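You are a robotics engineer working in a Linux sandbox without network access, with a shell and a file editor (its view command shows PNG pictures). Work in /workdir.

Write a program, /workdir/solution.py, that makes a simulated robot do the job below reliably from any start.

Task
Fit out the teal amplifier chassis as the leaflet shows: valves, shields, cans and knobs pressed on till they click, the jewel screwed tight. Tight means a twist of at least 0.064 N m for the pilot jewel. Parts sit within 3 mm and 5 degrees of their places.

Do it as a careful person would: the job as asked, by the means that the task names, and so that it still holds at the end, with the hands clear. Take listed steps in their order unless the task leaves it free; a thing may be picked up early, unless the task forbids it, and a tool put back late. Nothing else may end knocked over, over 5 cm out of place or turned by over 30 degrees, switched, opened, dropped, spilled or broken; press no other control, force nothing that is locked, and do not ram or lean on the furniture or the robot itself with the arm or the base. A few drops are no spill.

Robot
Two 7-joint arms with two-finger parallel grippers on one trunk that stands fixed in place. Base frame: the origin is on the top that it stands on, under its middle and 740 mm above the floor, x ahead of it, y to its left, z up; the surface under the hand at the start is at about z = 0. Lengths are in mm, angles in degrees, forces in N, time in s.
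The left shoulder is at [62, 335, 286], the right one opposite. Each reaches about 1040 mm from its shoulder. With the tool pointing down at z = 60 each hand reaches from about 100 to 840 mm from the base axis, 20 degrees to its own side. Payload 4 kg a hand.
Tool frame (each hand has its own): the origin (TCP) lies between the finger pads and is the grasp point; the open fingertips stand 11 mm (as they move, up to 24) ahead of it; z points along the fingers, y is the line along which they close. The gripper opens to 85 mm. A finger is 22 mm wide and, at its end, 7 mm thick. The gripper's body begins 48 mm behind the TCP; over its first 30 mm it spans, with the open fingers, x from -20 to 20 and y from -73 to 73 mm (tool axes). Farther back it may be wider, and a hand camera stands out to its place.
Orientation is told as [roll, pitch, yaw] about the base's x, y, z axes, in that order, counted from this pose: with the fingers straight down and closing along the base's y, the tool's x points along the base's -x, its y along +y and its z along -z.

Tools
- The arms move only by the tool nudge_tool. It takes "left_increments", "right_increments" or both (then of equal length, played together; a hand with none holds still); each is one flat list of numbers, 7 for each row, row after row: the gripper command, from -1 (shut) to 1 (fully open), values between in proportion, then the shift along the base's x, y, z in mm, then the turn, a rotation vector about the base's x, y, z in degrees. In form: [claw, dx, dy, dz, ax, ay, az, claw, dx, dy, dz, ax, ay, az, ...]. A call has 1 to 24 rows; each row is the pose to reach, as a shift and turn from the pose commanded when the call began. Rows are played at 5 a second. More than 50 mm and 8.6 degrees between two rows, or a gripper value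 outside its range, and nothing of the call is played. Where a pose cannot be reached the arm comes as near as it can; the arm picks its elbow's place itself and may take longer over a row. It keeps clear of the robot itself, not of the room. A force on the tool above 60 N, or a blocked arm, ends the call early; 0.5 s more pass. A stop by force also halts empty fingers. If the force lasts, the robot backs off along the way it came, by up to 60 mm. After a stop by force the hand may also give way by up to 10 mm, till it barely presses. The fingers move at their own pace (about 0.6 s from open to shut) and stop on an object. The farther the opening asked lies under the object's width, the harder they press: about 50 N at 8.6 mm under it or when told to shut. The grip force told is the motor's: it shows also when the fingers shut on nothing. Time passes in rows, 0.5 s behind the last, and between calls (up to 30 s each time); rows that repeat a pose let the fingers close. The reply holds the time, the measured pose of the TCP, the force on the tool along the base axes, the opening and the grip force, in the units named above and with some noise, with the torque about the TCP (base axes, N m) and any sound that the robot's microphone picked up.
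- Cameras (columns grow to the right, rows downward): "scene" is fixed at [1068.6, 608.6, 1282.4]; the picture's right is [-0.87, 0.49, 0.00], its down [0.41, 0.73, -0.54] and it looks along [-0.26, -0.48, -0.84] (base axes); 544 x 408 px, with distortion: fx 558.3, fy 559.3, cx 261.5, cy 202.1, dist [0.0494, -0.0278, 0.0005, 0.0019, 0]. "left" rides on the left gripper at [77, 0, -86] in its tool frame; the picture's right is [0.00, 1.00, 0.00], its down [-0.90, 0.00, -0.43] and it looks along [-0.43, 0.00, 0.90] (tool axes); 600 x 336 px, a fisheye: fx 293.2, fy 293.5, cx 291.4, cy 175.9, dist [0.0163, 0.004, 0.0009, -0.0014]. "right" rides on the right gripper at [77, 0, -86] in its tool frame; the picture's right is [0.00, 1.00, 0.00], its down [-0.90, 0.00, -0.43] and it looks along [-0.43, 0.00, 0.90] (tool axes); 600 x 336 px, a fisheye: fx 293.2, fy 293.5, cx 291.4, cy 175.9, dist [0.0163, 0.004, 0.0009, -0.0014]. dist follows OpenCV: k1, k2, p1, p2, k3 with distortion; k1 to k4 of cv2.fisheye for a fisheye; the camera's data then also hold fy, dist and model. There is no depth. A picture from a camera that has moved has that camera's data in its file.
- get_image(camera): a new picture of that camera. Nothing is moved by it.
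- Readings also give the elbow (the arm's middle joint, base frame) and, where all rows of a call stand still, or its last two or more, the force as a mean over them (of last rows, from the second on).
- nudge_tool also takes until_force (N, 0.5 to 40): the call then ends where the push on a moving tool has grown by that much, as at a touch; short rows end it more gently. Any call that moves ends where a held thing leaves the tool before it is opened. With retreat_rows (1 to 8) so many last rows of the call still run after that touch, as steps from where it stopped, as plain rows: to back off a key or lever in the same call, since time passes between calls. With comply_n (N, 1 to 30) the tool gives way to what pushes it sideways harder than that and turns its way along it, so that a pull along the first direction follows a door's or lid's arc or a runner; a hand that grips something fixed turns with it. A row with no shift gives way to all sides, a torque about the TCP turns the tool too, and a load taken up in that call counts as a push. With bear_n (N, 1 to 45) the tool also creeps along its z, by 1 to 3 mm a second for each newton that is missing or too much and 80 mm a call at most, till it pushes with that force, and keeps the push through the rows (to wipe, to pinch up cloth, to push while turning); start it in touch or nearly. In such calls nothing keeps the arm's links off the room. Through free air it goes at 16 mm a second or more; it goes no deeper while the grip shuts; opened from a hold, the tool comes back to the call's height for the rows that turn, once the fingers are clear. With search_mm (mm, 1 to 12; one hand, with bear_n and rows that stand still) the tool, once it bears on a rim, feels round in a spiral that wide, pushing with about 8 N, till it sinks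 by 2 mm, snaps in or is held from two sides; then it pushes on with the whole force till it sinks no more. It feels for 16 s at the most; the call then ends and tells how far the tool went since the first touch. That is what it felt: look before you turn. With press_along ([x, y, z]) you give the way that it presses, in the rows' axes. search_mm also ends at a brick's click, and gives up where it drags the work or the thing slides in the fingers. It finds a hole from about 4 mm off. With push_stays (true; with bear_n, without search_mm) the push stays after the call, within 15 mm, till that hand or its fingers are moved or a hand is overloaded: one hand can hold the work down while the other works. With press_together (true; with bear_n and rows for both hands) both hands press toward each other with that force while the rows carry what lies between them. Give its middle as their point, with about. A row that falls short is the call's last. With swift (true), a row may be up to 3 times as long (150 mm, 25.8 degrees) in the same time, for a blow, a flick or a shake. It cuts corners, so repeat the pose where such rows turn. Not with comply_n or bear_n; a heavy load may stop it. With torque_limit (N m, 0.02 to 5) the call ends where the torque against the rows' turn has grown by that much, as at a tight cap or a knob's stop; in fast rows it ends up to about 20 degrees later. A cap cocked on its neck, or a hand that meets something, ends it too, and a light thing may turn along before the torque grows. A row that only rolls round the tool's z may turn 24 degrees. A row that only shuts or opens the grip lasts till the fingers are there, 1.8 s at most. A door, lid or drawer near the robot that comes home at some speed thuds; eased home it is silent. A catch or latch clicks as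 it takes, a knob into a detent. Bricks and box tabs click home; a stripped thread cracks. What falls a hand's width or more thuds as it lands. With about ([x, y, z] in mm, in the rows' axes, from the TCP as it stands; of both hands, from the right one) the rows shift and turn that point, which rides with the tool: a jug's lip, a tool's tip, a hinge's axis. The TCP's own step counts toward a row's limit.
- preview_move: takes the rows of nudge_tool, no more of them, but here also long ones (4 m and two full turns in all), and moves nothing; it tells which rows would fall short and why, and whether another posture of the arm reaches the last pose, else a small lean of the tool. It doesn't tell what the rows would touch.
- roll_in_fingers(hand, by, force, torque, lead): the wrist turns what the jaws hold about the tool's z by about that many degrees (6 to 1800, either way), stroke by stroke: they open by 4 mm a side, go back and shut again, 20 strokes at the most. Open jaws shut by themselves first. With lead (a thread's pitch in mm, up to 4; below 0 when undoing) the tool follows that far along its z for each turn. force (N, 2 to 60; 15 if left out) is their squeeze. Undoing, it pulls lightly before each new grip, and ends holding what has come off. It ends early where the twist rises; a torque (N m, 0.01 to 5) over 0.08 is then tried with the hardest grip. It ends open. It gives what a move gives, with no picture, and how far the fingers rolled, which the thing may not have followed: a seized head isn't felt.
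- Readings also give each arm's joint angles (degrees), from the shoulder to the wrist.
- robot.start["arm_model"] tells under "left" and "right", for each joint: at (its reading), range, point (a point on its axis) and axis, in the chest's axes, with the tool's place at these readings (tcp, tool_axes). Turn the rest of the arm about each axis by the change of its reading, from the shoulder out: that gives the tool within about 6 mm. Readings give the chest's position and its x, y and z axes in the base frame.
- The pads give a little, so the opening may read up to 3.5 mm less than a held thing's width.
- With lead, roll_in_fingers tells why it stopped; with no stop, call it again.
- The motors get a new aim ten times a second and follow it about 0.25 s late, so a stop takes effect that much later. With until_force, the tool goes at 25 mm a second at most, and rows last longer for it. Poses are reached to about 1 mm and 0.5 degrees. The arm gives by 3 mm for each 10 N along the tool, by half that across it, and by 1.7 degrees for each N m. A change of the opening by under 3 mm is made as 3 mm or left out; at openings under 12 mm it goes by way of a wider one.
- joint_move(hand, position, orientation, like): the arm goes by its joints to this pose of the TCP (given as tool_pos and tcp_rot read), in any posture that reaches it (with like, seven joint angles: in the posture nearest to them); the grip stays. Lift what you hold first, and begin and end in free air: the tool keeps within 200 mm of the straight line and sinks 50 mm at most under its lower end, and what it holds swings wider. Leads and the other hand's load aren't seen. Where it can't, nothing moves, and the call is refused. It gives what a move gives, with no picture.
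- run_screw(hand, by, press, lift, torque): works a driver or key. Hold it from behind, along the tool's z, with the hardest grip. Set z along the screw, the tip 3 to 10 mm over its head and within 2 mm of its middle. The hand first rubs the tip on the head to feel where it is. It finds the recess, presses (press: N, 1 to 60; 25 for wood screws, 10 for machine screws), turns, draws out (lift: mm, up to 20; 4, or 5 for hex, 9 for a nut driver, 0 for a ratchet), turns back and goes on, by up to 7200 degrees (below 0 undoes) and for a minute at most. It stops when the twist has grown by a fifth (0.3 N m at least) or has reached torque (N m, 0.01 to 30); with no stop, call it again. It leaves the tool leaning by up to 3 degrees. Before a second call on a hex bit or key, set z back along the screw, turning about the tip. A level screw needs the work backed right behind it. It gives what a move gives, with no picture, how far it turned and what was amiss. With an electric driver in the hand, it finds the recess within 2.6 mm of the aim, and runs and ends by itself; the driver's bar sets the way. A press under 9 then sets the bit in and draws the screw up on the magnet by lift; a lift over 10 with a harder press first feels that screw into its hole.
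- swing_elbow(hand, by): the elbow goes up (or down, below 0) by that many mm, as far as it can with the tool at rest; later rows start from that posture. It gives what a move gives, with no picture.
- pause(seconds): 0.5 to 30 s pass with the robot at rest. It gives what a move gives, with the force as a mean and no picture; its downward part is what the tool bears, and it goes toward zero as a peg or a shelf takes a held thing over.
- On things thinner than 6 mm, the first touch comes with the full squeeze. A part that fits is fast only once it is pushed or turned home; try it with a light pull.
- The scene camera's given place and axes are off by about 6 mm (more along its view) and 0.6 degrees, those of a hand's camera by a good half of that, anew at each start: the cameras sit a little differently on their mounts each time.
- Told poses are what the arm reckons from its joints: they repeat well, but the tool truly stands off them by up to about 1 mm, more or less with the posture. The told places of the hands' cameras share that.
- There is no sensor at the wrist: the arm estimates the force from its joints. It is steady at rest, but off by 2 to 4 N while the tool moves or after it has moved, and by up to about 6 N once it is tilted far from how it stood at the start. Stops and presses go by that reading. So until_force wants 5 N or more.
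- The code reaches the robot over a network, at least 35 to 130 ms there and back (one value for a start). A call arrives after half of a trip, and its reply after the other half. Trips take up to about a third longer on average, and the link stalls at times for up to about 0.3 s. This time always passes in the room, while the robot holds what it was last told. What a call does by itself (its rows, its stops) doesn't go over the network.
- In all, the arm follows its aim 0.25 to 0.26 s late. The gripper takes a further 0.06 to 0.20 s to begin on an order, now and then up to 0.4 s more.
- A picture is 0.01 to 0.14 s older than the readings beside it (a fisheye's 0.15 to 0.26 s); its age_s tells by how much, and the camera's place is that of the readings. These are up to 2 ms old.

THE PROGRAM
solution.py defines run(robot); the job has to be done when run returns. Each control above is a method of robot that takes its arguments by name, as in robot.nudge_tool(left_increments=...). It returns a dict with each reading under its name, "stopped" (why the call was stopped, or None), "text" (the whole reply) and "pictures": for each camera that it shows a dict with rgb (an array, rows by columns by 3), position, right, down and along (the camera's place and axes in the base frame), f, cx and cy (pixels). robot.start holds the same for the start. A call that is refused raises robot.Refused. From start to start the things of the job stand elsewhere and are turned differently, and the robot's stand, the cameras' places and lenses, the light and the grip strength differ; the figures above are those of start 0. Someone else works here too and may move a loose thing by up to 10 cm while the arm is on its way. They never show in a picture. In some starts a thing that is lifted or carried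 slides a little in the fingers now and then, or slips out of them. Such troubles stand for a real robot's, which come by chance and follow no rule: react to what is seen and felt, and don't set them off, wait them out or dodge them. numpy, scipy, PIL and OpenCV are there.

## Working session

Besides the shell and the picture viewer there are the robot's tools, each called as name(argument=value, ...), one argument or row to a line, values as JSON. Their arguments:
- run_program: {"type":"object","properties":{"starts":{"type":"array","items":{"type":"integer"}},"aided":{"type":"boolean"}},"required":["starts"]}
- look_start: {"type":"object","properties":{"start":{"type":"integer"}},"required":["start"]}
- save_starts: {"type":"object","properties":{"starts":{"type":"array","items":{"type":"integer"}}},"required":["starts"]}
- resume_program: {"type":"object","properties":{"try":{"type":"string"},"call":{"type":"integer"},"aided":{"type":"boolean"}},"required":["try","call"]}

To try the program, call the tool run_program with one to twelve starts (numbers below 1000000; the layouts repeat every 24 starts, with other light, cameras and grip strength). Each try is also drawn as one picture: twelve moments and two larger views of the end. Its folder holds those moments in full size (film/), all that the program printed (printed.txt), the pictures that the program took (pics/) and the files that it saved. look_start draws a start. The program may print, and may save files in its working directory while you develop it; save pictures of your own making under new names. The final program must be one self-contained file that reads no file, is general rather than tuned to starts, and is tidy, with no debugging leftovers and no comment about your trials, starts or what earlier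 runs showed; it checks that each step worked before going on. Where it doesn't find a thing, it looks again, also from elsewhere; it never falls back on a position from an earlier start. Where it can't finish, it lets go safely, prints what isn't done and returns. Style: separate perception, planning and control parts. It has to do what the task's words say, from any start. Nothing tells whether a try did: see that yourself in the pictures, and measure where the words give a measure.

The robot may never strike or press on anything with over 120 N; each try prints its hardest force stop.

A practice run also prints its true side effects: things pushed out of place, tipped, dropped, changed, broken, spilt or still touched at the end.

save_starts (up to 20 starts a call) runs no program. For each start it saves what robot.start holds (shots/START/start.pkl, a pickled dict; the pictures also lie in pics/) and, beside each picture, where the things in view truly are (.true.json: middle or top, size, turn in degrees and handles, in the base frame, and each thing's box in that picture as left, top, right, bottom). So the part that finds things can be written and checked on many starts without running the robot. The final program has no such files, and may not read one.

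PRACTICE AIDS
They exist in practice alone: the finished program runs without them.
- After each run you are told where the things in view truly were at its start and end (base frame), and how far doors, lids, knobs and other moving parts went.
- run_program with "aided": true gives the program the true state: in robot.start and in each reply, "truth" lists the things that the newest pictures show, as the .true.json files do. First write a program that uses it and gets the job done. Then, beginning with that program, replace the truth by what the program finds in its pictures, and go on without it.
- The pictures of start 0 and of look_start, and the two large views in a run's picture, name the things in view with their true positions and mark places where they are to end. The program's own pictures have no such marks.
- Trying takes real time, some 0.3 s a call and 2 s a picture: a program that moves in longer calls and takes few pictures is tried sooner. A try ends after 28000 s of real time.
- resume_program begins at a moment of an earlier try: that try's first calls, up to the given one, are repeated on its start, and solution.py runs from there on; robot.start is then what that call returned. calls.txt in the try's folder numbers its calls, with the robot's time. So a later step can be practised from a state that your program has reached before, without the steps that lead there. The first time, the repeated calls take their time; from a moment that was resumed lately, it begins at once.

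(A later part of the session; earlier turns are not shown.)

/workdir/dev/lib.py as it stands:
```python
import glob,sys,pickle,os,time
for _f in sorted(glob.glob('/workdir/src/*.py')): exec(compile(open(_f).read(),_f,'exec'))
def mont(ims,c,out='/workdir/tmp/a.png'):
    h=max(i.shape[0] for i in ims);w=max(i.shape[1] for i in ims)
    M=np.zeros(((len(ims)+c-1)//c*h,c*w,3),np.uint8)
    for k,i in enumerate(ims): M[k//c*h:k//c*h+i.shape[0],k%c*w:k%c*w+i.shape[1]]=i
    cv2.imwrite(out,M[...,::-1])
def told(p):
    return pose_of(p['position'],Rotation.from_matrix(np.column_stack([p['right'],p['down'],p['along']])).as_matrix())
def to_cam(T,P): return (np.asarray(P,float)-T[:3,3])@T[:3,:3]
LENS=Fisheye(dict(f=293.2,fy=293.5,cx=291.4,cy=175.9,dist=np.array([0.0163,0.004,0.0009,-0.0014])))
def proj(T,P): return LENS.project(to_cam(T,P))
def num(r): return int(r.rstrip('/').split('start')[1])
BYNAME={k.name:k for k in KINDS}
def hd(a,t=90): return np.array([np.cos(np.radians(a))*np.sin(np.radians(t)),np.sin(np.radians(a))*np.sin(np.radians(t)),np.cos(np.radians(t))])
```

```bash
cd /workdir && tail -3 nets/n6.log; cat src/a_models.py src/d3_planner.py
```

```text
3000 949 ce 0.8333 off 7.74 axis 0.441
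3250 1262 ce 0.8420 off 7.79 axis 0.438
3500 1342 ce 0.8424 off 7.75 axis 0.444
"""Fit out the valve amplifier chassis as its leaflet shows.

The file has five parts: models of the things, perception, planning, control and the job itself.
The table of the segmentation network's weights closes it. Lengths are in mm, angles in degrees,
forces in N. Poses are 4 x 4 matrices in the base frame.
"""
import base64
import collections
import contextlib
import functools
import itertools
import lzma
from dataclasses import dataclass, field

import cv2
import numpy as np
from scipy.optimize import least_squares
from scipy.spatial.transform import Rotation

# ======================================================================================
# Models
# ======================================================================================

UP = np.array([0.0, 0.0, 1.0])
TOOL_DOWN = np.diag([-1.0, 1.0, -1.0])


def unit(v):
    v = np.asarray(v, float)
    return v / np.maximum(np.linalg.norm(v, axis=-1, keepdims=True), 1e-9)


def dot(a, b):
    return np.sum(a * b, axis=-1)


def angle_between(a, b):
    return np.degrees(np.arccos(np.clip(dot(unit(a), unit(b)), -1, 1)))


def wrap(angle):
    return (angle + 180) % 360 - 180


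def heading_of(vector):
    return np.degrees(np.arctan2(vector[..., 1], vector[..., 0]))


def turn(axis, angle):
    """Rotation matrices about an axis; the angle may be an array."""
    vectors = np.asarray(angle, float)[..., None] * unit(axis)
    return Rotation.from_rotvec(vectors.reshape(-1, 3), degrees=True).as_matrix().reshape(vectors.shape + (3,))


def turn_vector(rotation):
    return Rotation.from_matrix(rotation).as_rotvec(degrees=True)


def pose_of(position, rotation):
    position, rotation = np.asarray(position, float), np.asarray(rotation, float)
    pose = np.zeros(np.broadcast_shapes(position.shape[:-1], rotation.shape[:-2]) + (4, 4))
    pose[..., :3, :3], pose[..., :3, 3], pose[..., 3, 3] = rotation, position, 1
    return pose


def shifted(pose, offset):
    return pose_of(pose[..., :3, 3] + offset, pose[..., :3, :3])


def apply(pose, points):
    return np.asarray(points, float) @ np.swapaxes(pose[..., :3, :3], -1, -2) + pose[..., None, :3, 3]


def frame_along(axis):
    """A rotation whose z is the axis and whose y is level."""
    level = np.cross(UP, axis)
    y = unit(level) if np.linalg.norm(level) > 1e-6 else np.array([0.0, 1.0, 0.0])
    return np.stack([np.cross(y, axis), y, axis], axis=-1)


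@dataclass(frozen=True, eq=False)
class Kind:
    """A solid of revolution: convex pieces, each a list of (height over the foot, radius)."""
    name: str
    pieces: tuple
    plug: float = 0.0
    hold: tuple = (0.0, 0.0)
    width: float = 0.0

    @property
    def length(self):
        return self.pieces[-1][-1][0]

    @property
    def radius(self):
        return max(r for piece in self.pieces for _, r in piece)


RECTIFIER = Kind("rectifier valve", (((0, 9), (11, 9)), ((11, 16.3), (31, 16.3)),
                                     ((31, 15.6), (67, 15.6), (73, 12.5), (77.5, 7), (79, 2))), 11, (11, 68), 32)
POWER_VALVE = Kind("power valve", (((0, 9), (11, 9)), ((11, 18.5), (31, 18.5)),
                                   ((31, 18), (78, 18), (85, 14.5), (91, 8), (93, 2))), 11, (11, 80), 37)
SMALL_VALVE = Kind("small valve", (((0, 5.5), (7, 5.5)), ((7, 9.8), (45, 9.8), (50, 7.5), (53, 3), (55, 0.8))),
                   7, (7, 46), 20)
SHIELD = Kind("valve shield", (((0, 13.4), (62, 13.4)),), 0, (0, 62), 27)
CAN = Kind("capacitor can", (((0, 9), (11, 9)), ((11, 15.7), (59, 15.7))), 11, (11, 59), 31.5)
KNOB = Kind("control knob", (((0, 13.3), (3, 13.3)), ((3, 11.6), (20, 10.8))), 0, (3, 20), 24)
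JEWEL = Kind("pilot jewel", (((0, 11), (13, 11)), ((13, 9.6), (17, 9.2), (20.5, 5.5), (22, 1))), 0, (0, 15), 23)
BIG_SOCKET = Kind("big socket", (((0, 16.6),),))
SMALL_SOCKET = Kind("small socket", (((0, 11.3),),))
SHAFT = Kind("shaft", (((0, 6), (3, 6)), ((3, 3), (15, 3))))
STUD = Kind("stud", (((0, 10), (3, 10)), ((3, 4.5), (11, 4.5))))
BIG_RING = Kind("big holder ring", (((0, 19), (12, 19)),))
SMALL_RING = Kind("small holder ring", (((0, 15.5), (8, 15.5)),))
LEAD_PLUG = Kind("test lead's plug", (((0, 2.5), (15, 5.5)), ((15, 7.3), (49, 7.3)), ((49, 3.2), (79, 3.2))))
PART_KINDS = (RECTIFIER, POWER_VALVE, SMALL_VALVE, SHIELD, CAN, KNOB, JEWEL)
KINDS = PART_KINDS + (BIG_SOCKET, SMALL_SOCKET, SHAFT, STUD, BIG_RING, SMALL_RING, LEAD_PLUG)
MOUNT_FOOT = {BIG_SOCKET: 69.0, SMALL_SOCKET: 65.0, SHAFT: 57.0, STUD: 57.0}


@dataclass(eq=False)
class Body:
    """A thing of some kind in its place; the axis runs from its foot to its top."""
    kind: Kind
    centre: np.ndarray
    axis: np.ndarray = field(default_factory=UP.copy)
    sureness: float = 0.0
    evidence: int = 0

    def at(self, height):
        return self.centre + (np.asarray(height, float)[..., None] - self.kind.length / 2) * self.axis

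    @property
    def tilt(self):
        return float(angle_between(self.axis, UP))

    @property
    def rests_flat(self):
        return abs(wrap(4 * self.tilt)) < 6

    @property
    def frame(self):
        return pose_of(self.centre, frame_along(self.axis))

    def span(self, direction):
        """The body's extent along its axis or across it, whichever is nearer to a direction."""
        return self.kind.length if abs(self.axis @ direction) > 0.7 else 2 * self.kind.radius

    def overlaps(self, other):
        """Whether two bodies lie so deep in each other that they cannot both be there."""
        own, others = (body.at(np.linspace(0.25, 0.75, 7) * body.kind.length) for body in (self, other))
        return np.linalg.norm(own[:, None] - others, axis=-1).min() < 0.6 * (self.kind.radius + other.kind.radius)

    def moved(self, pose):
        return Body(self.kind, apply(pose, [self.centre])[0], pose[:3, :3] @ self.axis)


def level_pose(x, y, yaw):
    return pose_of(np.stack(np.broadcast_arrays(x, y, 0.0), axis=-1), turn(UP, yaw))


def standing(kind, foot):
    return Body(kind, np.asarray(foot, float) + UP * kind.length / 2)


def lying(kind, point, heading):
    return Body(kind, np.asarray(point, float) + UP * kind.width / 2, turn(UP, heading)[:, 0])


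class Obstacles:
    """Boxes, given as (pose, half size), and bodies, with the distance of spheres from them."""

    def __init__(self, boxes=(), bodies=()):
        self.solids = [(pose, np.asarray(half, float)) for pose, half in boxes]
        for body in bodies:
            for piece in body.kind.pieces:
                low, high = piece[0][0], piece[-1][0]
                self.solids.append((pose_of(body.at((low + high) / 2), frame_along(body.axis)),
                                    np.array([max(r for _, r in piece), (high - low) / 2])))

    def distances(self, centres, radii, enough=15.0):
        """Each sphere's distance from the nearest solid, up to `enough`."""
        points = np.ascontiguousarray(centres.reshape(-1, 3).T, np.float32)
        radii = np.broadcast_to(radii, centres.shape[:-1]).astype(np.float32).ravel()
        result = np.full(len(radii), enough, np.float32)
        low, high = (points - radii).min(axis=1, initial=np.inf), (points + radii).max(axis=1, initial=-np.inf)
        for pose, half in self.solids:
            middle, bound = pose[:3, 3], abs(pose[:3, :3]) @ (half if len(half) == 3 else half[[0, 0, 1]]) + enough
            if np.all(middle + bound > low) and np.all(middle - bound < high):
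                near = np.flatnonzero(points[2] - radii < np.float32(middle[2] + bound[2]))
                for k in (0, 1):
                    near = near[abs(points[k, near] - middle[k]) - radii[near] < bound[k]]
                local = abs(pose[:3, :3].T @ (points[:, near] - middle[:, None]))
                out = (local if len(half) == 3 else np.array([np.hypot(*local[:2]), local[2]])) - half[:, None]
                distance = np.linalg.norm(np.maximum(out, 0), axis=0) + np.minimum(out.max(axis=0), 0)
                result[near] = np.minimum(result[near], distance - radii[near])
        return result.reshape(centres.shape[:-1])

    def gap(self, poses, spheres, enough=15.0):
        """For each pose, the least distance of the spheres (x, y, z, radius) that ride with it."""
        batches = np.array_split(poses.reshape(-1, 4, 4), poses.size // 20000 + 1)
        gaps = [self.distances(apply(batch, spheres[:, :3]), spheres[:, 3], enough).min(axis=-1) for batch in batches]
        return np.concatenate(gaps).reshape(poses.shape[:-2])


BOARD_TOP = 12.0
DECK_TOP = 57.0
# Boxes of the chassis in its own frame, as (middle, half size): the deck and two transformers.
CHASSIS_BOXES = (((0, 0, 34.5), (185, 100, 22.5)), ((-139, 68, 84.5), (32, 23, 27.5)), ((148.5, 68, 84.5), (25, 23, 27.5)))


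@dataclass(frozen=True)
class Place:
    """A place on the deck: the part that goes there, the mount that takes it, and the seated foot's height."""
    kind: Kind
    mount: Kind
    xy: tuple
    seat: float

    @property
    def rim(self):
        """How high over its seat the part stands when it misses the mount's mouth."""
        return MOUNT_FOOT[self.mount] + self.mount.length - self.seat

    @property
    def seated(self):
        return standing(self.kind, (*self.xy, self.seat))


SMALL_XY = ((0, 2), (62, 2), (124, 2))
LEAFLET_STEPS = (
    (Place(RECTIFIER, BIG_SOCKET, (-56, 66), 58),) + tuple(Place(POWER_VALVE, BIG_SOCKET, (x, 66), 58) for x in (12, 80)),
    tuple(Place(SMALL_VALVE, SMALL_SOCKET, xy, 58) for xy in SMALL_XY),
    tuple(Place(SHIELD, SMALL_SOCKET, xy, 57) for xy in SMALL_XY),
    tuple(Place(CAN, BIG_SOCKET, (x, -4), 58) for x in (-140, -72)),
    (Place(JEWEL, STUD, (-140, -66), 59.5),) + tuple(Place(KNOB, SHAFT, (x, -62), 60) for x in (-50, 12, 74, 136)),
)
PART_COUNT = sum(map(len, LEAFLET_STEPS))
MOUNTS = {place.xy: standing(place.mount, (*place.xy, MOUNT_FOOT[place.mount])) for step in LEAFLET_STEPS for place in step}

# The board in its own frame: half its size and the rings that it carries.
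BOARD_HALF = (158.0, 379.0, 6.0)
BOARD_RINGS = [standing(BIG_RING if y < 0 or (x, y) == (-115, 260) else SMALL_RING, (x, y, BOARD_TOP))
               for x in (-115, -40) for y in (-335, -260, 260, 335)]
LEAFLET_HALF, LEAFLET_LEAN = (6.0, 211.0, 148.5), 27.0
LEAD_THICKNESS = 4.0

FULL_OPENING = 85.0
PAD_LENGTH = 37.5
PAD_HALF_WIDTH = 11.0
CAMERA_IN_TOOL = pose_of([77, 0, -86], np.array([[0, 1, 0], [-0.9029, 0, -0.4298], [-0.4298, 0, 0.9029]]).T)


def tip_ahead(opening):
    """How far the fingertips stand ahead of the TCP; the fingers swing on 57 mm links."""
    return 24.3 - 57 + np.sqrt(57 ** 2 - (opening / 2 - 5.4) ** 2)


@dataclass
class Move:
    """One arm takes a part by a grasp and carries it to a goal: its seat on the chassis, or a stop on the board."""
    merit: float
    side: str
    part: Body
    grasp: np.ndarray
    goal: Body
    final: bool


def hover_for(kind):
    """How high over its seat a part is clear of what it goes on."""
    return 66.0 if kind is SHIELD else 22.0


class Planner:
    """Chooses the next move. A part that cannot go straight to its seat is first stood up, or laid down another way.

    `balked` holds the points where a grasp has failed.
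    """

    GOOD_MERIT = 9.0
    COST_OF_STOP = 3.0

    def __init__(self, bench):
        self.bench, self.balked = bench, []
        self.chance = np.random.default_rng(0)

    def free_spots(self, part, near, room, count):
        """Well spaced points on the board with some room round them: the roomy ones and those near a point first."""
        grid = apply(self.bench.board, [(x, y, BOARD_TOP) for x in range(-135, 136, 15) for y in range(-345, 346, 15)])
        free = self.bench.obstacles(part, floor=False).distances(grid + 6 * UP, 0, room + 35)
        cost = np.where(free > room, np.linalg.norm(grid - near, axis=1) / 8 - free, np.inf)
        spots = []
        while len(spots) < count and np.isfinite(cost.min()):
            spots.append(grid[np.argmin(cost)])
            cost[np.linalg.norm(grid - spots[-1], axis=1) < 60] = np.inf
        return spots

    def upright_stops(self, part, near):
        return [standing(part.kind, spot) for spot in self.free_spots(part, near, part.kind.radius + 12, 8)]

    def lying_stops(self, part, near):
        """Places to lay a part, with its foot toward each of some headings."""
        spots = self.free_spots(part, near, part.kind.length / 2 + 10, 5)
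        return [lying(part.kind, spot, heading) for spot in spots for heading in (180, 120, 240, 60, 300, 0)]

    def stops_for(self, part):
        """Places to put a held part out of the way: upright, lying, or else as it hangs."""
        middle = self.bench.board[:3, 3] + (part.centre - self.bench.board[:3, 3]) * [0, 1, 0]
        lift = abs(part.axis[2]) * part.kind.length / 2 + np.hypot(*part.axis[:2]) * part.kind.radius
        hanging = [Body(part.kind, spot + UP * lift, part.axis) for spot in self.free_spots(part, middle, part.kind.length / 2 + 10, 5)]
        return self.upright_stops(part, middle) + self.lying_stops(part, middle) + hanging

    def move_for(self, part, place, doubt=0.0):
        """The first move of the best chain that brings a part to a place, or None. Doubt varies the choice of grip."""
        obstacles, seat = self.bench.obstacles(part), self.bench.seat(place)
        grips, firmness = grips_of(part.kind)
        firmness = firmness + doubt * self.chance.standard_normal(len(grips))
        here = Holds(part, grips, obstacles)
        if max(merit.max() for merit in here.merit.values()) == -np.inf:
            return None

        def chain(start, target, outlook, cost):
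            """A chain is as good as its worst move, less a cost for each stop."""
            merit, side, grip = start.link(target, firmness)
            return Move(min(merit, outlook) + merit / 50 - cost, side, part, start.poses[side][grip], target.body, cost == 0)

        targets = [(Holds(seat, grips, obstacles, hover_for(place.kind) + 10), np.inf, 0)]
        best, near = chain(here, *targets[0]), (part.centre + seat.centre) / 2
        best.merit -= 0 if part.rests_flat else 2 * self.COST_OF_STOP
        for tier, stops in enumerate((self.upright_stops, self.lying_stops), 1):
            if best.merit > self.GOOD_MERIT - (tier - 1) * 2 * self.COST_OF_STOP:
                break
            onward = list(targets)
            for stop in stops(part, near):
                there = Holds(stop, grips, obstacles)
                outlook = max(chain(there, *target).merit for target in onward)
                if outlook > -np.inf:
                    targets.append((there, outlook, self.COST_OF_STOP + (tier - 1)))
                    best = max(best, chain(here, *targets[-1]), key=lambda move: move.merit)
                    if best.merit > self.GOOD_MERIT - tier * self.COST_OF_STOP + 1:
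                        break
        return best if best.merit > -np.inf else None

    def move_aside(self, part, grips, firmness):
        """The best move that takes a part, with one of some grips, to a roomy place on the board, or None."""
        obstacles = self.bench.obstacles(part)
        here = Holds(part, grips, obstacles)
        links = [(*here.link(Holds(stop, grips, obstacles), firmness), stop) for stop in self.stops_for(part)]
        merit, side, grip, stop = max(links, key=lambda link: link[0], default=(-np.inf, None, None, None))
        return Move(merit / 10, side, part, here.poses[side][grip], stop, False) if merit > -np.inf else None

    def move_of(self, part, place, doubt):
        """A move toward the place, or aside for a part of another kind. One that is hemmed in is taken by its ends."""
        failures = sum(np.linalg.norm(point - part.centre) < 15 for point in self.balked)
        ways = [lambda: self.move_for(part, place, doubt) if part.kind is place.kind else self.move_aside(part, *grips_of(part.kind))]
        if part.kind.length + WIDE_MARGIN < FULL_OPENING:
            ways.insert(0 if failures % 3 == 2 else 1, lambda: self.move_aside(part, *end_grips_of(part.kind)))
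        return next(filter(None, (way() for way in ways)), None)

    def next_move(self, place, doubt, favoured):
        """The next move toward filling a place, or None. Parts astray on the deck come first, parts in the way last."""
        parts = [body for body in self.bench.loose if body.kind in PART_KINDS]
        wanted = [part for part in parts if part.kind is place.kind]
        astray = [part for part in parts if self.bench.is_over_deck(part.centre)]
        in_the_way = [part for part in parts if part not in wanted
                      and any(np.linalg.norm(part.centre - other.centre) < 40 + (part.kind.length + other.kind.length) / 2
                              for other in wanted)]
        for group in (astray, wanted, in_the_way):
            if moves := [move for part in group if (move := self.move_of(part, place, doubt))]:
                return max(moves, key=lambda move: move.merit + 3 * (move.part in favoured))
        return None
```

```bash
cd /workdir && cat src/b3_view.py src/b4_fit.py src/b5_bench.py
```

```text
PIXELS_PER_MM = 1.5


@dataclass(eq=False)
class Camera:
    """A hand camera. The mount is its true pose in its told one."""
    mount: np.ndarray = field(default_factory=lambda: np.eye(4))


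@dataclass(eq=False)
class Sighting:
    """A thing in one view: its cells by kind, the ray to its middle and its axis (short where unsure)."""
    view: "View"
    cells: np.ndarray
    local_ray: np.ndarray
    local_axis: np.ndarray

    @property
    def kind(self):
        return KINDS[int(np.argmax(self.cells))]

    @property
    def ray(self):
        return self.view.pose[:3, :3] @ self.local_ray

    @property
    def axis(self):
        return self.view.pose[:3, :3] @ self.local_axis

    def at_height(self, z):
        return self.view.eye + self.ray * (z - self.view.eye[2]) / min(self.ray[2], -0.01)


class View:
    """What the network finds in a hand camera's picture of things that lie at about some distance."""

    def __init__(self, picture, camera, opening, distance, load=None):
        self.camera, self.lens, self.range = camera, Fisheye(picture), 1.7 * distance
        axes = np.column_stack([picture["right"], picture["down"], picture["along"]])
        self.told = pose_of(picture["position"], Rotation.from_matrix(axes).as_matrix())
        rgb = np.ascontiguousarray(picture["rgb"])
        scale = min(PIXELS_PER_MM * distance / picture["f"], 1.4)
        size = [16 * round(pixels * scale / 16) for pixels in rgb.shape[1::-1]]
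        chances, to_middle, axes = segment(cv2.resize(rgb, size, interpolation=cv2.INTER_AREA if scale < 0.9 else cv2.INTER_LINEAR))
        self.cell = 2 * np.divide(rgb.shape[1::-1], size)
        hidden = finger_mask(self.lens, camera.mount, opening, rgb.shape[:2], load) | (cv2.blur(rgb, (5, 5)).max(axis=-1) < 3)
        self.clear = cv2.resize(hidden.astype(np.float32), chances.shape[1::-1], interpolation=cv2.INTER_AREA) == 0
        self.clear[[0, -1]] = self.clear[:, [0, -1]] = False
        cells = np.dstack(np.indices(self.clear.shape)[::-1])
        self.part_chance = chances[..., 1:1 + len(PART_KINDS)].sum(axis=-1)
        fixture_chance = chances[..., 1:1 + len(KINDS)].sum(axis=-1) - self.part_chance
        self.sightings, self.outlines = [], {}
        for loose, chance, usable in ((True, self.part_chance, self.clear),
                                      (False, fixture_chance, self.clear & (self.part_chance < 0.3))):
            inside = usable & (chance > 0.5)
            self.sightings += self._group((cells + to_middle)[inside], chances[inside], axes[inside])
            self.outlines[loose] = self._trace(chance, usable, cells, cells + to_middle)
        self.percent = np.round(100 * chances).astype(np.uint8)

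    @property
    def pose(self):
        return self.told @ self.camera.mount

    @property
    def eye(self):
        return self.pose[:3, 3]

    def _rays(self, cells):
        return self.lens.rays((cells + 0.5) * self.cell - 0.5)

    def _group(self, votes, chances, axes):
        """Things are where many cells agree on a middle."""
        margin = 12
        heap = np.zeros(np.add(self.clear.shape, 2 * margin), np.float32)
        np.add.at(heap, tuple(np.clip(np.round(votes[:, ::-1]).astype(int) + margin, 0, np.subtract(heap.shape, 1)).T), 1)
        heap = cv2.GaussianBlur(heap, (0, 0), 2)
        peaks = np.argwhere((heap == cv2.dilate(heap, np.ones((9, 9)))) & (heap > 0.35))[:, ::-1] - margin
        if not len(peaks):
            return []
        distances = np.linalg.norm(votes[:, None] - peaks, axis=-1)
        sightings = []
        for k in range(len(peaks)):
            members = (distances.argmin(axis=1) == k) & (distances[:, k] < 7)
            if members.sum() >= 12:
                ray = self._rays(np.median(votes[members], axis=0))
                to_ray = turn(np.cross(UP, ray), angle_between(UP, ray))
                sightings.append(Sighting(self, chances[members, 1:1 + len(KINDS)].sum(axis=0), ray,
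                                          to_ray @ axes[members].mean(axis=0)))
        return sightings

    def _trace(self, chance, usable, cells, votes):
        """Rays to where the chance passes one half, and to the middle of the thing that each point belongs to."""
        points, middles = [], []
        for a, b in itertools.permutations((slice(1, None), slice(None, -1))):
            for inner, outer in ((a, b), ((slice(None), a), (slice(None), b))):
                edge = usable[inner] & usable[outer] & (chance[inner] > 0.5) & (chance[outer] <= 0.5)
                share = (chance[inner][edge] - 0.5) / (chance[inner][edge] - chance[outer][edge])
                points.append(cells[inner][edge] + share[:, None] * (cells[outer][edge] - cells[inner][edge]))
                middles.append(votes[inner][edge])
        return self._rays(np.concatenate(points)), self._rays(np.concatenate(middles))

    def sample(self, values, points):
        """A map's values where points appear, and whether each point is within range and in the picture's clear part."""
        local = (np.asarray(points) - self.eye) @ self.pose[:3, :3]
        cells = np.clip((self.lens.project(local) + 0.5) / self.cell, 0, np.subtract(self.clear.shape[::-1], 1)).astype(int)
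        rows, columns = cells[..., 1], cells[..., 0]
        return values[rows, columns], self.clear[rows, columns] & (np.linalg.norm(local, axis=-1) < self.range)

    def chance_of(self, name):
        return self.percent[..., CLASSES.index(name)] / np.float32(100)

    def outline_near(self, body, reach, most=70):
        """Rays (camera axes) of the outline points that belong to a body and lie within reach of its outline."""
        rays, middles = self.outlines[body.kind in PART_KINDS]
        local = body.moved(np.linalg.inv(self.pose))
        rays = rays[np.linalg.norm(middles * np.linalg.norm(local.centre) - local.centre, axis=1)
                    < reach + 6 + body.kind.length / 6]
        rays = rays[abs(outline_gap(local, np.zeros(3), rays)) < reach]
        return rays[np.linspace(0, len(rays) - 1, min(len(rays), most)).astype(int)]


def outline_gap(body, eyes, rays):
    """How far each ray passes outside a body's outline; below 0 it meets the body."""
    around = np.linspace(0, 2 * np.pi, 32, endpoint=False)
    across = unit(np.cross(rays, body.axis + 1e-6))
    lengthwise = np.cross(rays, across)
    foot = body.at(0) - eyes
    beside = dot(across, foot)[:, None] * np.cos(around) + dot(lengthwise, foot)[:, None] * np.sin(around)
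    rise = (lengthwise @ body.axis)[:, None] * np.sin(around)
    girth = np.sqrt(np.maximum(1 - rise ** 2, 0))
    extents = [functools.reduce(np.maximum, (height * rise + radius * girth for height, radius in piece))
               for piece in body.kind.pieces]
    return np.min([-(beside + extent).min(axis=1) for extent in extents], axis=0)


def fit_outlines(build, spread, views, reaches=(6, 2.5)):
    """Fit the values, from zero, for which the bodies of build(values) match the outlines in the views.

    The spread tells how far each value is expected to be from zero. Returns the values and
    the number of outline points that they explain.
    """
    values, explained = np.zeros(len(spread)), 0
    for reach in reaches:
        traced = [[view.outline_near(body, reach) for view in views] for body in build(values)]
        count = sum(len(rays) for per_view in traced for rays in per_view)

        def misfit(trial):
            bodies, poses = build(trial), [view.pose for view in views]
            gaps = [outline_gap(body, np.repeat([pose[:3, 3] for pose in poses], [len(rays) for rays in per_view], axis=0),
                                np.concatenate([rays @ pose[:3, :3].T for rays, pose in zip(per_view, poses)]))
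                    for body, per_view in zip(bodies, traced)]
            gaps = np.concatenate(gaps) / (reach / 5)
            return np.concatenate([np.sign(gaps) * np.sqrt(np.log1p(gaps ** 2)) * reach / 5, trial / spread])

        if count < 8:
            return values, 0
        result = least_squares(misfit, values, x_scale=spread, ftol=1e-3, max_nfev=12)
        values, explained = result.x, int(np.sum(abs(result.fun[:count]) < 0.7))
    build(values)
    return values, explained


def fit_body(body, views, spread=(6, 6, 6, 20, 20), **options):
    """A body fitted to its outlines, and the number of points that it explains."""
    frame = frame_along(body.axis)

    def build(values):
        return [Body(body.kind, body.centre + values[:3], unit(frame @ [*np.radians(values[3:]), 1]))]

    values, explained = fit_outlines(build, np.array(spread, float), views, **options)
    return build(values)[0], explained


def meeting_point(sightings):
    """The point nearest to the sightings' rays, and its largest distance from one of them."""
    across = np.array([np.eye(3) - np.outer(s.ray, s.ray) for s in sightings])
    eyes = np.array([s.view.eye for s in sightings])
    point = np.linalg.lstsq(across.sum(axis=0), np.einsum("nij,nj->i", across, eyes), rcond=None)[0]
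    return point, np.linalg.norm(np.einsum("nij,nj->ni", across, point - eyes), axis=1).max()


def match_sightings(sightings):
    """Group the sightings of one thing from different views, the best borne out groups first."""
    eyes, rays = np.array([s.view.eye for s in sightings]), np.array([s.ray for s in sightings])
    shares = unit([s.cells for s in sightings])
    groups = []
    for i, j in itertools.combinations(range(len(sightings)), 2):
        if shares[i] @ shares[j] < 0.4 or sightings[i].view is sightings[j].view or angle_between(rays[i], rays[j]) < 10:
            continue
        point, miss = meeting_point([sightings[i], sightings[j]])
        if miss < 5 and 0 < point[2] < 125:
            misses = np.linalg.norm(np.cross(point - eyes, rays), axis=1)
            near = [k for k in np.argsort(-misses) if misses[k] < 8 and shares[k] @ (shares[i] + shares[j]) > 0.6]
            group = list({sightings[k].view: k for k in near}.values())
            groups.append((np.sum(1 - misses[group] / 12) - max(point[2] - 35, 0) / 200, group))
    free, result = set(range(len(sightings))), []
    for _, group in sorted(groups, reverse=True):
        if len(group) > 1 and free.issuperset(group):
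            free -= set(group)
            result.append([sightings[k] for k in group])
    return result


def body_from(group, views):
    """The body that a group of sightings shows; its `sureness` tells how clear it is which end is its foot."""
    kind = KINDS[int(np.argmax(sum(s.cells for s in group)))]
    centre, voted = meeting_point(group)[0], sum(s.axis for s in group)
    start = Body(kind, centre, unit(voted))
    if np.linalg.norm(voted) < 0.75 * len(group):
        trials = [start] + [Body(kind, centre, turn(UP, yaw)[:, 0]) for yaw in range(0, 180, 20)]
        start = max(trials, key=lambda trial: sum(len(view.outline_near(trial, 2.5, 1000)) for view in views))
    body, explained = fit_body(start, views)
    if body.axis @ voted < 0:
        body, explained = fit_body(Body(kind, body.centre, -body.axis), views)
    body.sureness, body.evidence = float(body.axis @ voted), explained
    return body


def find_layout(template, views):
    """The level pose in which most of a template's bodies are sighted, and how many of them are."""
    heights = {body.kind: body.centre[2] for body in template}
    sightings = [s for view in views for s in view.sightings if s.kind in heights and s.ray[2] < -0.45]
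    if len(sightings) < 2:
        return None, 0
    points = np.array([s.at_height(heights[s.kind])[:2] for s in sightings])
    own = np.array([body.centre[:2] for body in template])
    alike = np.array([[s.kind is body.kind for body in template] for s in sightings])
    best = (0, None, None)
    for yaw in range(0, 360, 2):
        origins = (points[:, None] - own @ turn(UP, yaw)[:2, :2].T)[alike]
        support = np.maximum(1 - np.sum((origins[:, None] - origins) ** 2, axis=-1) / 14 ** 2, 0)
        k = np.argmax(support.sum(axis=1))
        if support[k].sum() > best[0]:
            best = (support[k].sum(), level_pose(*np.average(origins, 0, support[k]), yaw), support[k] > 0)
    return best[1], len(set(np.nonzero(alike)[1][best[2]]))


def fit_layout(pose, template, views, cameras=(), reaches=(8, 4, 2)):
    """Refine a template's level pose and, with it, the mounts of some cameras. Also returns the points explained."""
    mounts = [camera.mount for camera in cameras]

    def build(values):
        for k, camera in enumerate(cameras):
            camera.mount = mounts[k] @ small_pose(values[3 + 6 * k:9 + 6 * k])
        return [body.moved(pose @ level_pose(*values[:3])) for body in template]

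    values, explained = fit_outlines(build, np.array([5, 5, 2] + [4, 4, 4, 0.6, 0.6, 0.6] * len(cameras)), views, reaches)
    return pose @ level_pose(*values[:3]), explained


def centred_in_hand(body, tool):
    """A body in the tool's frame, once the closing fingers have drawn it to their middle."""
    local = body.moved(np.linalg.inv(tool))
    return Body(body.kind, local.centre * [1, 0, 1], unit(local.axis * ([0, 1, 0] if abs(local.axis[1]) > 0.7 else [1, 0, 1])))


def find_held(expected, view, tool):
    """The part between the fingers in the tool's frame, where it may have slid or swung; None if it doesn't show."""
    pivot, across = expected.centre - expected.axis * (expected.axis @ (expected.centre - [0, 0, 12])), np.cross([0, 1, 0], expected.axis)

    def build(values):
        swing = turn([0, 1, 0], values[2])
        centre = pivot + swing @ (expected.centre - pivot) + values[0] * expected.axis + values[1] * across
        return [Body(expected.kind, centre + [0, values[3], 0], swing @ expected.axis).moved(tool)]

    values, explained = fit_outlines(build, np.array([1.0, 0.4, 1.0, 0.3]), [view], (8, 4, 2))
    held = build(values)[0].moved(np.linalg.inv(tool))
    return Body(held.kind, held.centre * [1, 0, 1], held.axis, evidence=explained) if explained > 15 else None


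def settle(body, views):
    """A body that nearly stands or lies on the table, the board or the deck is taken to do so exactly."""
    for level in (0, BOARD_TOP, DECK_TOP):
        spot = (*body.centre[:2], level)
        for ideal, turns in ((standing(body.kind, spot), 0.01), (lying(body.kind, spot, heading_of(body.axis)), 10)):
            if abs(ideal.centre[2] - body.centre[2]) < 2.2 and angle_between(ideal.axis, body.axis) < 3 + 500 / body.kind.length:
                fitted = fit_body(ideal, views, (3, 3, 0.01, 0.01, turns), reaches=(2.5,))[0]
                return Body(body.kind, fitted.centre, fitted.axis, body.sureness, body.evidence)
    return body


def find_leaflet(views):
    """The box of the leaflet, which leans back from an edge on the table."""
    shares = np.array(list(itertools.product([0], *[(-1.12, -0.92, -0.4, 0, 0.4, 0.92, 1.12)] * 2)))
    signs = np.where(abs(shares).max(axis=1) < 1, 1, -1)
    lean = pose_of(np.zeros(3), turn([0, 1, 0], -LEAFLET_LEAN)) @ pose_of(UP * LEAFLET_HALF[2], np.eye(3))
    trials = np.array(list(itertools.product(range(150, 850, 40), range(-400, 401, 50), range(-80, 81, 10))), float)
    for step in (12, 4, 1.5, 0):
        poses = level_pose(*trials.T) @ lean
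        points, votes = apply(poses, shares * LEAFLET_HALF), 0
        for view in views:
            chance, shown = view.sample(view.chance_of("leaflet"), points)
            votes = votes + (shown * (chance - 0.3 * (signs > 0))) @ signs
        trials = trials[np.argmax(votes)] + np.array(list(itertools.product(range(-3, 4), repeat=3))) * [step, step, step / 4]
    return [(poses[np.argmax(votes)], LEAFLET_HALF)] if votes.max() > 12 else []


def find_cloth(views):
    """Boxes, strip by strip and layer upon layer, round the space that the views show to be filled with cloth."""
    columns = np.array(list(itertools.product(range(60, 1000, 10), range(-700, 700, 10))), np.float32)
    boxes = []
    for height in range(15, 230, 30):
        points = np.column_stack([columns, np.full(len(columns), height)])
        chances, shown = np.array([view.sample(view.chance_of("cloth"), points) for view in views]).transpose(1, 0, 2)
        columns = columns[(chances * shown).sum(axis=0) > np.maximum(0.75 * shown.sum(axis=0), 1.3)]
        for strip in np.unique(columns[:, 0] // 20):
            members = columns[columns[:, 0] // 20 == strip]
            low, high = members.min(axis=0), members.max(axis=0)
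            boxes.append((pose_of((*(low + high) / 2, height), np.eye(3)), (*(high - low) / 2 + 9, 22)))
    return boxes


class Bench:
    """What is known of the workplace: the poses of chassis and board, the scenery, the loose things and the fitted parts."""

    def __init__(self):
        self.chassis = self.board = None
        self.scenery, self.loose, self.fitted = [], [], []

    @property
    def part_count(self):
        return len(self.fitted) + sum(body.kind in PART_KINDS for body in self.loose)

    def seat(self, place):
        return place.seated.moved(self.chassis)

    def is_over_deck(self, point):
        local = apply(np.linalg.inv(self.chassis), [point])[0]
        return local[2] > DECK_TOP and np.all(abs(local[:2]) < CHASSIS_BOXES[0][1][:2])

    def landmarks(self):
        """What shows at each of the chassis' places, in its own frame."""
        return list({**MOUNTS, **{place.xy: place.seated for place in self.fitted}}.values())

    def chassis_boxes(self):
        return [(self.chassis @ pose_of(middle, np.eye(3)), half) for middle, half in CHASSIS_BOXES]

    def obstacles(self, without=None, floor=True):
        boxes = self.chassis_boxes() + self.scenery
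        if floor:
            boxes += [(pose_of((0, 0, LEAD_THICKNESS - 500), np.eye(3)), (2000, 2000, 500)),
                      (shifted(self.board, UP * BOARD_HALF[2]), BOARD_HALF)]
        bodies = [body.moved(self.chassis) for body in self.landmarks()] + [ring.moved(self.board) for ring in BOARD_RINGS]
        return Obstacles(boxes, bodies + [body for body in self.loose if body is not without])

    def locate(self, views):
        """Find the chassis, the board and the scenery in views of the whole bench. False if one of the first two is missing."""
        (chassis, landmarks), (board, rings) = find_layout(self.landmarks(), views), find_layout(BOARD_RINGS, views)
        if landmarks < 7 or rings < 4:
            return False
        self.chassis = fit_layout(chassis, self.landmarks(), views)[0]
        self.board = fit_layout(board, BOARD_RINGS, views)[0]
        self.scenery = find_leaflet(views) + find_cloth(views)
        return True

    def refit_chassis(self, view):
        """Refine the chassis' pose by a close view. False if the view shows that the chassis stands elsewhere."""
        pose, explained = fit_layout(self.chassis, self.landmarks(), [view], reaches=(8, 3, 1.5))
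        bare, shown = view.sample(view.chance_of("background"), apply(pose, [body.centre for body in self.landmarks()]))
        if shown.sum() > 1 and bare[shown].mean() > 0.6:
            return False
        if explained > 50:
            self.chassis = pose
        return True

    def check_fitted(self, views):
        """Strike out the fitted parts whose mounts the views show to be bare."""
        for place in list(self.fitted):
            mouth = MOUNTS[place.xy].moved(self.chassis).at(place.mount.length)
            chances = [chance for chance, shown in (view.sample(view.chance_of(place.mount), mouth) for view in views) if shown]
            if sum(chance > 0.7 for chance in chances) >= max(2, 0.3 * len(chances)):
                self.fitted.remove(place)

    def _backing(self, body, views):
        """For each view that shows a body's place, how well it bears the body out."""
        points = body.at(np.array([0.3, 0.5, 0.7]) * body.kind.length)
        screen, result = Obstacles(self.chassis_boxes() + self.scenery), []
        for view in views:
            chance, shown = view.sample(view.part_chance if body.kind in PART_KINDS else view.chance_of(body.kind), points)
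            sight = body.centre + np.arange(15, 150, 8)[:, None] * unit(view.eye - body.centre)
            if shown[1] and screen.distances(sight, 0).min() > 0:
                result.append(chance[shown].mean())
        return result

    def update(self, views):
        """Take in the loose things that the views show, and forget those that they show to be gone. Returns the former."""
        sightings = [s for view in views for s in view.sightings
                     if s.kind in (*PART_KINDS, LEAD_PLUG) and np.linalg.norm(s.at_height(60) - view.eye) < view.range]
        taken = [body.moved(self.chassis) for body in self.landmarks() if body.kind in PART_KINDS]
        found = []
        for group in match_sightings(sightings):
            body = settle(body_from(group, [s.view for s in group]), [s.view for s in group])
            backing = self._backing(body, views)
            rivals = [other for other in taken if (body.kind, other.kind) != (SHIELD, SMALL_VALVE)] + found
            if body.evidence > 30 and backing and np.mean(backing) > 0.55 and not any(map(body.overlaps, rivals)):
                found.append(body)
        for old in self.loose:
            for body in filter(old.overlaps, found):
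                if body.kind is old.kind:
                    body.sureness += np.clip(old.sureness, 0, 0.7) * (body.axis @ old.axis)
                    body.axis, body.sureness = np.copysign(1, body.sureness) * body.axis, abs(body.sureness)
        kept = [(old, self._backing(old, views)) for old in self.loose if not any(map(old.overlaps, found))]
        self.loose = found + [old for old, backing in kept if len(backing) < 2 or max(backing) > 0.5]
        return found
```

```bash
cd /workdir && cat dev/lg.py dev/wrap.py dev/aid.py; ls runs | tail -40; cat tmp/ed.py
```

```text
"""lg.py run a b [text]: calls a..b of a recorded run"""
from lib import *
def tool(r,s): return pose_of(r[s+'_tool_pos'],Rotation.from_euler('xyz',r[s+'_tcp_rot'],degrees=True).as_matrix()@TOOL_DOWN)
def readlog(r):
    r=glob.glob(f'/workdir/runs/{r}*')[0] if not os.path.isdir(r) else r
    return pickle.load(open(r+'/log.pkl','rb'))
def rgb_of(e): return cv2.imdecode(e['pic']['jpg'],cv2.IMREAD_COLOR_RGB)
if __name__=='__main__':
    D=readlog(sys.argv[1]);a,b=int(sys.argv[2]),int(sys.argv[3]);last=D['start'];R=lambda v,n=0:np.round(v,n).astype(float if n else int).tolist()
    for e in D['log']:
        r=e['r'];s=e['side']
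        if a<=e['n']<=b:
            if 'pic' in e: print(e['n'],s[0],'PIC',e['stack'])
            else:
                k=dict(e['k']);x=''
                if s+'_increments' in k:
                    rows=np.reshape(k.pop(s+'_increments'),(-1,7));T=tool(last,s);G=pose_of(T[:3,3]+rows[-1,1:4],Rotation.from_rotvec(rows[-1,4:],degrees=True).as_matrix()@T[:3,:3]);N=tool(r,s);P=Posture(s,G)
                    x=f"rows {len(rows)} miss {R(N[:3,3]-G[:3,3],1)} {np.linalg.norm(turn_vector(N[:3,:3]@G[:3,:3].T)):.1f} model {R([P.reach,P.swing,P.bend,P.twist])}"
                print(e['n'],s[0],e['stack'].split('>')[-1],f"t{r['time']:.0f}",R(r[s+'_tool_pos'],1),R(r[s+'_tcp_rot']),x,'J',R(r[s+'_joint angles']),'F',R(r[s+'_force']),'w',r[s+'_width'],k or '',(r['stopped'] or '')[:150])
                if len(sys.argv)>4: print('   ',[l for l in r['text'].splitlines() if not l.startswith(('left_','right_','chest','time'))])
        if 'pic' not in e: last=r
def bench_at(D,n):
    e=[e for e in D['log'] if 'pic' in e and e['n']<=n][-1];b=Bench();b.chassis,b.board,b.scenery=e['chassis'],e['board'],e['scenery']
    b.loose=[Body(BYNAME[k],*q) for k,*q in e['loose']];b.fitted=[p for k,xy in e['fitted'] for st in LEAFLET_STEPS for p in st if p.kind.name==k and p.xy==xy];return b
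def nearest(D,n,top=4):
    e=D['log'][n-1];s=e['side'];T=tool(e['r'],s);b=bench_at(D,n);sp=hand_spheres(e['r'][s+'_width']);P=apply(T,sp[:,:3]);out=[]
    for so in b.obstacles().solids:
        o=Obstacles();o.solids=[so];d=o.distances(P,sp[:,3],30);k=d.argmin();out.append((round(float(d[k]),1),np.round(so[0][:3,3]).tolist(),so[1].round().tolist(),sp[k].round().tolist(),P[k].round().tolist()))
    for o in sorted(out)[:top]: print(o)
# ---- dev recorder ----
import pickle,traceback,inspect,time as _time
CAP=1700;_run=run;LOG=[];PICS=[];CTX={}
def _r(v,n=1): return np.round(np.asarray(v,float),n).tolist()
def _stack(): return '>'.join(f.function for f in inspect.stack(0)[::-1] if f.function in Job.__dict__ and f.function not in('work','advance'))
class Rec:
    def __init__(s,robot): s.r=robot;s.start=robot.start;s.Refused=robot.Refused;s.n=0;s.last=robot.start
    def __getattr__(s,name):
        def f(**k):
            if s.n>=CAP: raise KeyboardInterrupt('call cap')
            r=getattr(s.r,name)(**k);s.n+=1;side=k.get('camera') or k.get('hand') or ('left' if 'left_increments' in k else 'right')
            e=dict(n=s.n,name=name,side=side,stack=_stack(),k=k,r={a:b for a,b in r.items() if a!='pictures'})
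            job=CTX['job'];arm=job.arms[side]
            if name=='get_image':
                p=dict(r['pictures'][side]);p['jpg']=cv2.imencode('.jpg',p.pop('rgb')[...,::-1],[cv2.IMWRITE_JPEG_QUALITY,97,cv2.IMWRITE_JPEG_SAMPLING_FACTOR,cv2.IMWRITE_JPEG_SAMPLING_FACTOR_444])[1]
                b=lambda q:(q.kind.name,q.centre,q.axis,q.sureness,q.evidence)
                e.update(pic=p,tool=arm.pose,width=arm.reading('width'),mount=arm.camera.mount,held=b(arm.held) if arm.held else None,loose=[b(q) for q in job.bench.loose],chassis=job.bench.chassis,board=job.bench.board,scenery=job.bench.scenery,fitted=[(q.kind.name,q.xy) for q in job.bench.fitted])
            else: s.last=r
            LOG.append(e);return r
        return f
TRACE=open('trace.txt','w');_print=print;BRIEF=[]
def say(*a): _print(f"[{CTX['rec'].n} t{CTX['rec'].last['time']:.0f}]",*a,file=TRACE,flush=True)
def print(*a): say(*a);BRIEF.append(f"[{CTX['rec'].n}] "+' '.join(map(str,a)))
def _truth(kind,centre):
    for e in LOG[::-1][:1]:
        c=[t for t in e['r'].get('truth',[]) if t['name']==kind.name]
        c=[t for t in c if np.linalg.norm(t['centre']-centre)<130]
        if c: return min(c,key=lambda t:np.linalg.norm(t['centre']-centre))
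def _wrap(cls,name,before=None,after=None):
    g=getattr(cls,name)
    def f(self,*a,**k):
        st=before(self,*a,**k) if before else None
        r=g(self,*a,**k)
        if after: after(self,r,st,*a,**k)
        return r
    setattr(cls,name,f)
def _err(b):
    t=_truth(b.kind,b.centre)
    return f"err {_r(b.centre-t['centre'])} tilt {b.tilt:.0f}/{t['tilt']}" if t else ''
def _pick(s,m):
    g=np.linalg.inv(m.part.frame)@m.grasp
    say('PICK',m.side,m.part.kind.name,_r(m.part.centre,0),_err(m.part),f"sure {m.part.sureness:.1f} lean {angle_between(m.grasp[:3,2],-UP):.0f} grip {angle_between(g[:3,2],-UP):.0f} merit {m.merit:.1f} ->",'SEAT' if m.final else ('UP' if m.goal.tilt<1 else 'LIE',_r(m.goal.centre,0)))
_wrap(Job,'pick',_pick)
_fh=find_held
def find_held(old,view,tool):
    h=_fh(old,view,tool)
    say('  held',_err(old.moved(tool)),'| seen',*(('foot moved',_r(h.at(0)-old.at(0)),f"{angle_between(h.axis,old.axis):.0f} ev {h.evidence}") if h else ()));return h
def _foot(arm): return _r(apply(np.linalg.inv(CTX['job'].bench.chassis),[arm.held.moved(arm.pose).at(0)])[0]) if arm.held else None
def _push(s,r,st,f,floor):
    F=s.reading('force')-s.unloaded
    CTX.setdefault('td',[]).append(f"{_foot(s) or _r(s.pose[2,3])}@{F[2]:.0f}/{np.hypot(*F[:2]):.0f}{'S' if 'snap' in s.sounds else ''}".replace(' ',''))
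def _flush(*a,**k):
    if CTX.get('td'): t=CTX.pop('td');say('  pushes',len(t),*(t if len(t)<9 else t[:3]+['..']+t[-4:]))
    if CTX.get('ro'): t=CTX.pop('ro');say('  rolls',len(t),sum(a for a,b in t),[(a,i) for i,(a,b) in enumerate(t) if b])
_wrap(Arm,'push',None,_push)
_wrap(Arm,'rise',_flush)
_wrap(Arm,'untangle',lambda s:say('  UNTANGLE',s.side,_r(s.reading('joint angles'),0),round(s.sag)))
_wrap(Arm,'feel_round',None,lambda s,r,st,*a:CTX.setdefault('td',[]).append(f"spiral{_foot(s)}".replace(' ','')))
_wrap(Arm,'roll',None,lambda s,r,st,*a,**k:CTX.setdefault('ro',[]).append(r))
_wrap(Job,'recover',lambda s,p:say('  RECOVER',[(a.side,a.reply['stopped'],a.sounds) for a in s.arms.values() if a.reply['stopped'] or a.sounds]))
_wrap(Job,'survey',None,lambda s,r,st:say('  survey',s.counted,len(s.bench.fitted)))
_wrap(Bench,'refit_chassis',lambda s,v:s.chassis,lambda s,r,st,v:say('  refit',r,_r(apply(np.linalg.inv(st)@s.chassis,[(*CTX['place'].xy,0)])[0][:2]-CTX['place'].xy),_r(heading_of(s.chassis[:3,0]))))
_wrap(Job,'advance',lambda s,p:CTX.update(place=p))
_wrap(Job,'get_to_know_bench',None,lambda s,r,st:say('chassis',_r(s.bench.chassis[:2,3]),_r(heading_of(s.bench.chassis[:3,0])),len(s.bench.scenery),s.bench.part_count))
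_wrap(Job,'__init__',None,lambda s,r,st,*a:CTX.update(job=s))
def run(robot):
    CTX['rec']=Rec(robot);t=_time.process_time()
    try: _run(CTX['rec'])
    except KeyboardInterrupt: print('CAP')
    except BaseException: print(traceback.format_exc())
    print('cpu',round(_time.process_time()-t),'calls',len(LOG),'pics',sum('pic' in e for e in LOG),'MB',__import__('resource').getrusage(0).ru_maxrss//1000)
    _print('\n'.join(BRIEF)[-500:])
    pickle.dump(dict(log=LOG,start={k:v for k,v in robot.start.items() if k!='pictures'}),open('log.pkl','wb'))
# ---- dev: truth corrects the perceived parts, and extra pictures are taken ----
import os
_SCENE=pickle.load(open('/workdir/tmp/scenes.pkl','rb'))[int(os.getcwd().split('start')[-1])%24]
_upd=Bench.update;_rng=np.random.default_rng(int(os.getcwd().split('start')[-1]))
def _update(s,views):
    old=list(s.loose);found=_upd(s,views);T=[t for t in LOG[-1]['r']['truth'] if t['name'] in [k.name for k in PART_KINDS]];job=CTX['job']
    held=[a.held.moved(a.pose).centre for a in job.arms.values() if a.is_holding]
    s.loose=[b for b in s.loose if b.kind is LEAD_PLUG or (b.kind is JEWEL and not any(p.kind is JEWEL for p in s.fitted) and not any(np.linalg.norm(b.centre-t['centre'])<18 or t['name']==JEWEL.name for t in T)) or any(t['name']==b.kind.name and np.linalg.norm(b.centre-t['centre'])<14 for t in T)]
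    J=[b for b in s.loose if b.kind is JEWEL];J0=[b for b in old if b.kind is JEWEL] or [Body(JEWEL,np.array(p,float),a,1.) for n,p,a,_ in _SCENE if n==JEWEL.name]
    if len(J)>1: k=min(J,key=lambda b:np.linalg.norm(b.centre-J0[0].centre));s.loose=[b for b in s.loose if b is k or b not in J]
    for t in T:
        kind=[k for k in KINDS if k.name==t['name']][0];c=np.array(t['centre'])
        near=[b for b in s.loose if np.linalg.norm(b.centre-c)<14 and b.kind is kind];same=[b for b in near+old if b.kind is kind and np.linalg.norm(b.centre-c)<25]
        if any(p.kind is kind and np.linalg.norm(s.seat(p).centre-c)<8 for p in s.fitted) or any(np.linalg.norm(h-c)<12 for h in held):
            s.loose=[q for q in s.loose if q not in near];continue
        good=[b for b in near if np.linalg.norm(b.centre-c)<2.5 and abs(b.tilt-t['tilt'])<4]
        if good: b=good[0]
        else:
            A=[np.array([np.cos(h)*np.sin(k),np.sin(h)*np.sin(k),np.cos(k)]) for k in[np.radians(t['tilt'])] for h in (np.radians([t['yaw']+90,t['yaw']-90]) if abs(t['tilt']-90)<5 or not same else [np.radians(heading_of(same[0].axis))])]
            b=Body(kind,c,max(A,key=lambda a:a@same[0].axis) if same else A[0],1.,50)
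        s.loose=[q for q in s.loose if q not in near]+[b];found.append(b)
        if kind is SHIELD:
            k0=[a for n,p,a,_ in _SCENE if n==kind.name and np.linalg.norm(p-c)<5] or [q.axis for q in old if q.kind is kind and np.linalg.norm(q.centre-c)<25]
            if k0 and k0[0]@b.axis<0: b.axis=-b.axis
    return [b for b in found if b in s.loose and np.any([np.linalg.norm(b.centre-v.eye)<v.range for v in views])]
Bench.update=_update
Bench.check_fitted=lambda s,v:None
def _chassis_truth(s):
    t=LOG[-1]['r']['truth'][0];return level_pose(*t['centre'][:2],t['yaw'])
_loc=Bench.locate
def _locate(s,views):
    old=s.chassis;ok=_loc(s,views)
    if old is not None and CTX.get('known'):
        t=_chassis_truth(s);s.chassis=old if np.linalg.norm(t[:3,3]-old[:3,3])<4 else s.chassis if np.linalg.norm(t[:3,3]-s.chassis[:3,3])<4 else t
    return ok
Bench.locate=_locate
Bench.refit_chassis=lambda s,v:np.linalg.norm(_chassis_truth(s)[:3,3]-s.chassis[:3,3])<6
_wrap(Job,'get_to_know_bench',None,lambda s,r,st:CTX.update(known=True))
_fh2=find_held
def find_held(old,view,tool):
    _fh2(old,view,tool);t=_truth(old.kind,old.moved(tool).centre)
    if not t: return None
    c=apply(np.linalg.inv(tool),[t['centre']])[0]*[1,0,1];a=old.axis
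    if abs(old.moved(tool).tilt-t['tilt'])>3.5 and abs(a[1])<.7:
        a=min((turn([0,1,0],k)@a for k in range(-40,41)),key=lambda q:abs(angle_between(tool[:3,:3]@q,UP)-t['tilt'])+.02*np.linalg.norm(old.centre-old.axis*(old.axis@(old.centre-[0,0,12]))+q*(old.axis@(old.centre-[0,0,12]))-c)*20)
    return Body(old.kind,c,a)
_fb=fit_body
def fit_body(body,views,spread=(6,6,6,20,20),**o):
    r=_fb(body,views,spread,**o)
    if spread[0]==.5:
        t=_truth(body.kind,body.centre)
        if t: return (body,50) if np.linalg.norm(body.centre-t['centre'])<4 else (body,0)
    return r
_wrap(Job,'pick',None,lambda s,arm,st,m:arm.view(140,True))
_nm=Planner.next_move
Planner.next_move=lambda s,place,doubt,fav:_nm(s,place,doubt+.25,fav)
def _extra(s,r,st,place):
    n=len(s.bench.fitted)
    if n>CTX.get('n',0):
        CTX['n']=n
        if n in CTX.setdefault('circ',(_rng.integers(4,6),6,_rng.integers(7,9),_rng.integers(10,13),14)):
            side=_rng.choice(['left','right']);ob=s.bench.obstacles()
            W=[(apply(s.bench.chassis,[(_rng.uniform(-120,120),_rng.uniform(-40,40),70)])[0],turn(UP,_rng.uniform(0,360))@unit([_rng.uniform(.2,1),0,1]),pose_of(np.zeros(3),turn(UP,y)@TOOL_DOWN)) for y in np.sort(_rng.uniform(55,305,5))]
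            arm=s.take_turn(side,ob);s.look(arm,W[:3],195,ob);s.look(arm,W[3:],_rng.uniform(260,385),ob)
_wrap(Job,'advance',None,_extra)
def _far(s,r,st,arm,goal):
    if goal.tilt<1: s.look(arm,[(goal.centre,turn(UP,_rng.uniform(0,360))@unit([_rng.uniform(0,.8),0,1]),None)],_rng.uniform(250,385),s.bench.obstacles())
_wrap(Job,'set_down',None,_far)
012_start16
012_start17
012_start18
012_start19
012_start20
012_start21
012_start22
012_start23
013_start0
014_start0
015_start0
016_start0
017_start0
018_start0
019_start0
020_start0
021_start0
022_start0
023_start0
024_start0
025_start25
025_start26
026_start26
026_start29
027_start48
027_start49
027_start50
027_start51
027_start52
027_start53
027_start54
027_start55
027_start56
027_start57
027_start58
027_start60
028_start55
029_start55
030_start55
031_start55
def sub(f,a,b):
    f=f if '/' in f else '/workdir/src/'+f
    s=open(f).read();assert s.count(a)==1,(f,a,s.count(a));open(f,'w').write(s.replace(a,b))
def between(f,a,b,new):
    f=f if '/' in f else '/workdir/src/'+f
    s=open(f).read();assert s.count(a)==1,(f,a,s.count(a));i=s.index(a);j=s.index(b,i+1) if b else len(s);open(f,'w').write(s[:i]+new+s[j:])
```

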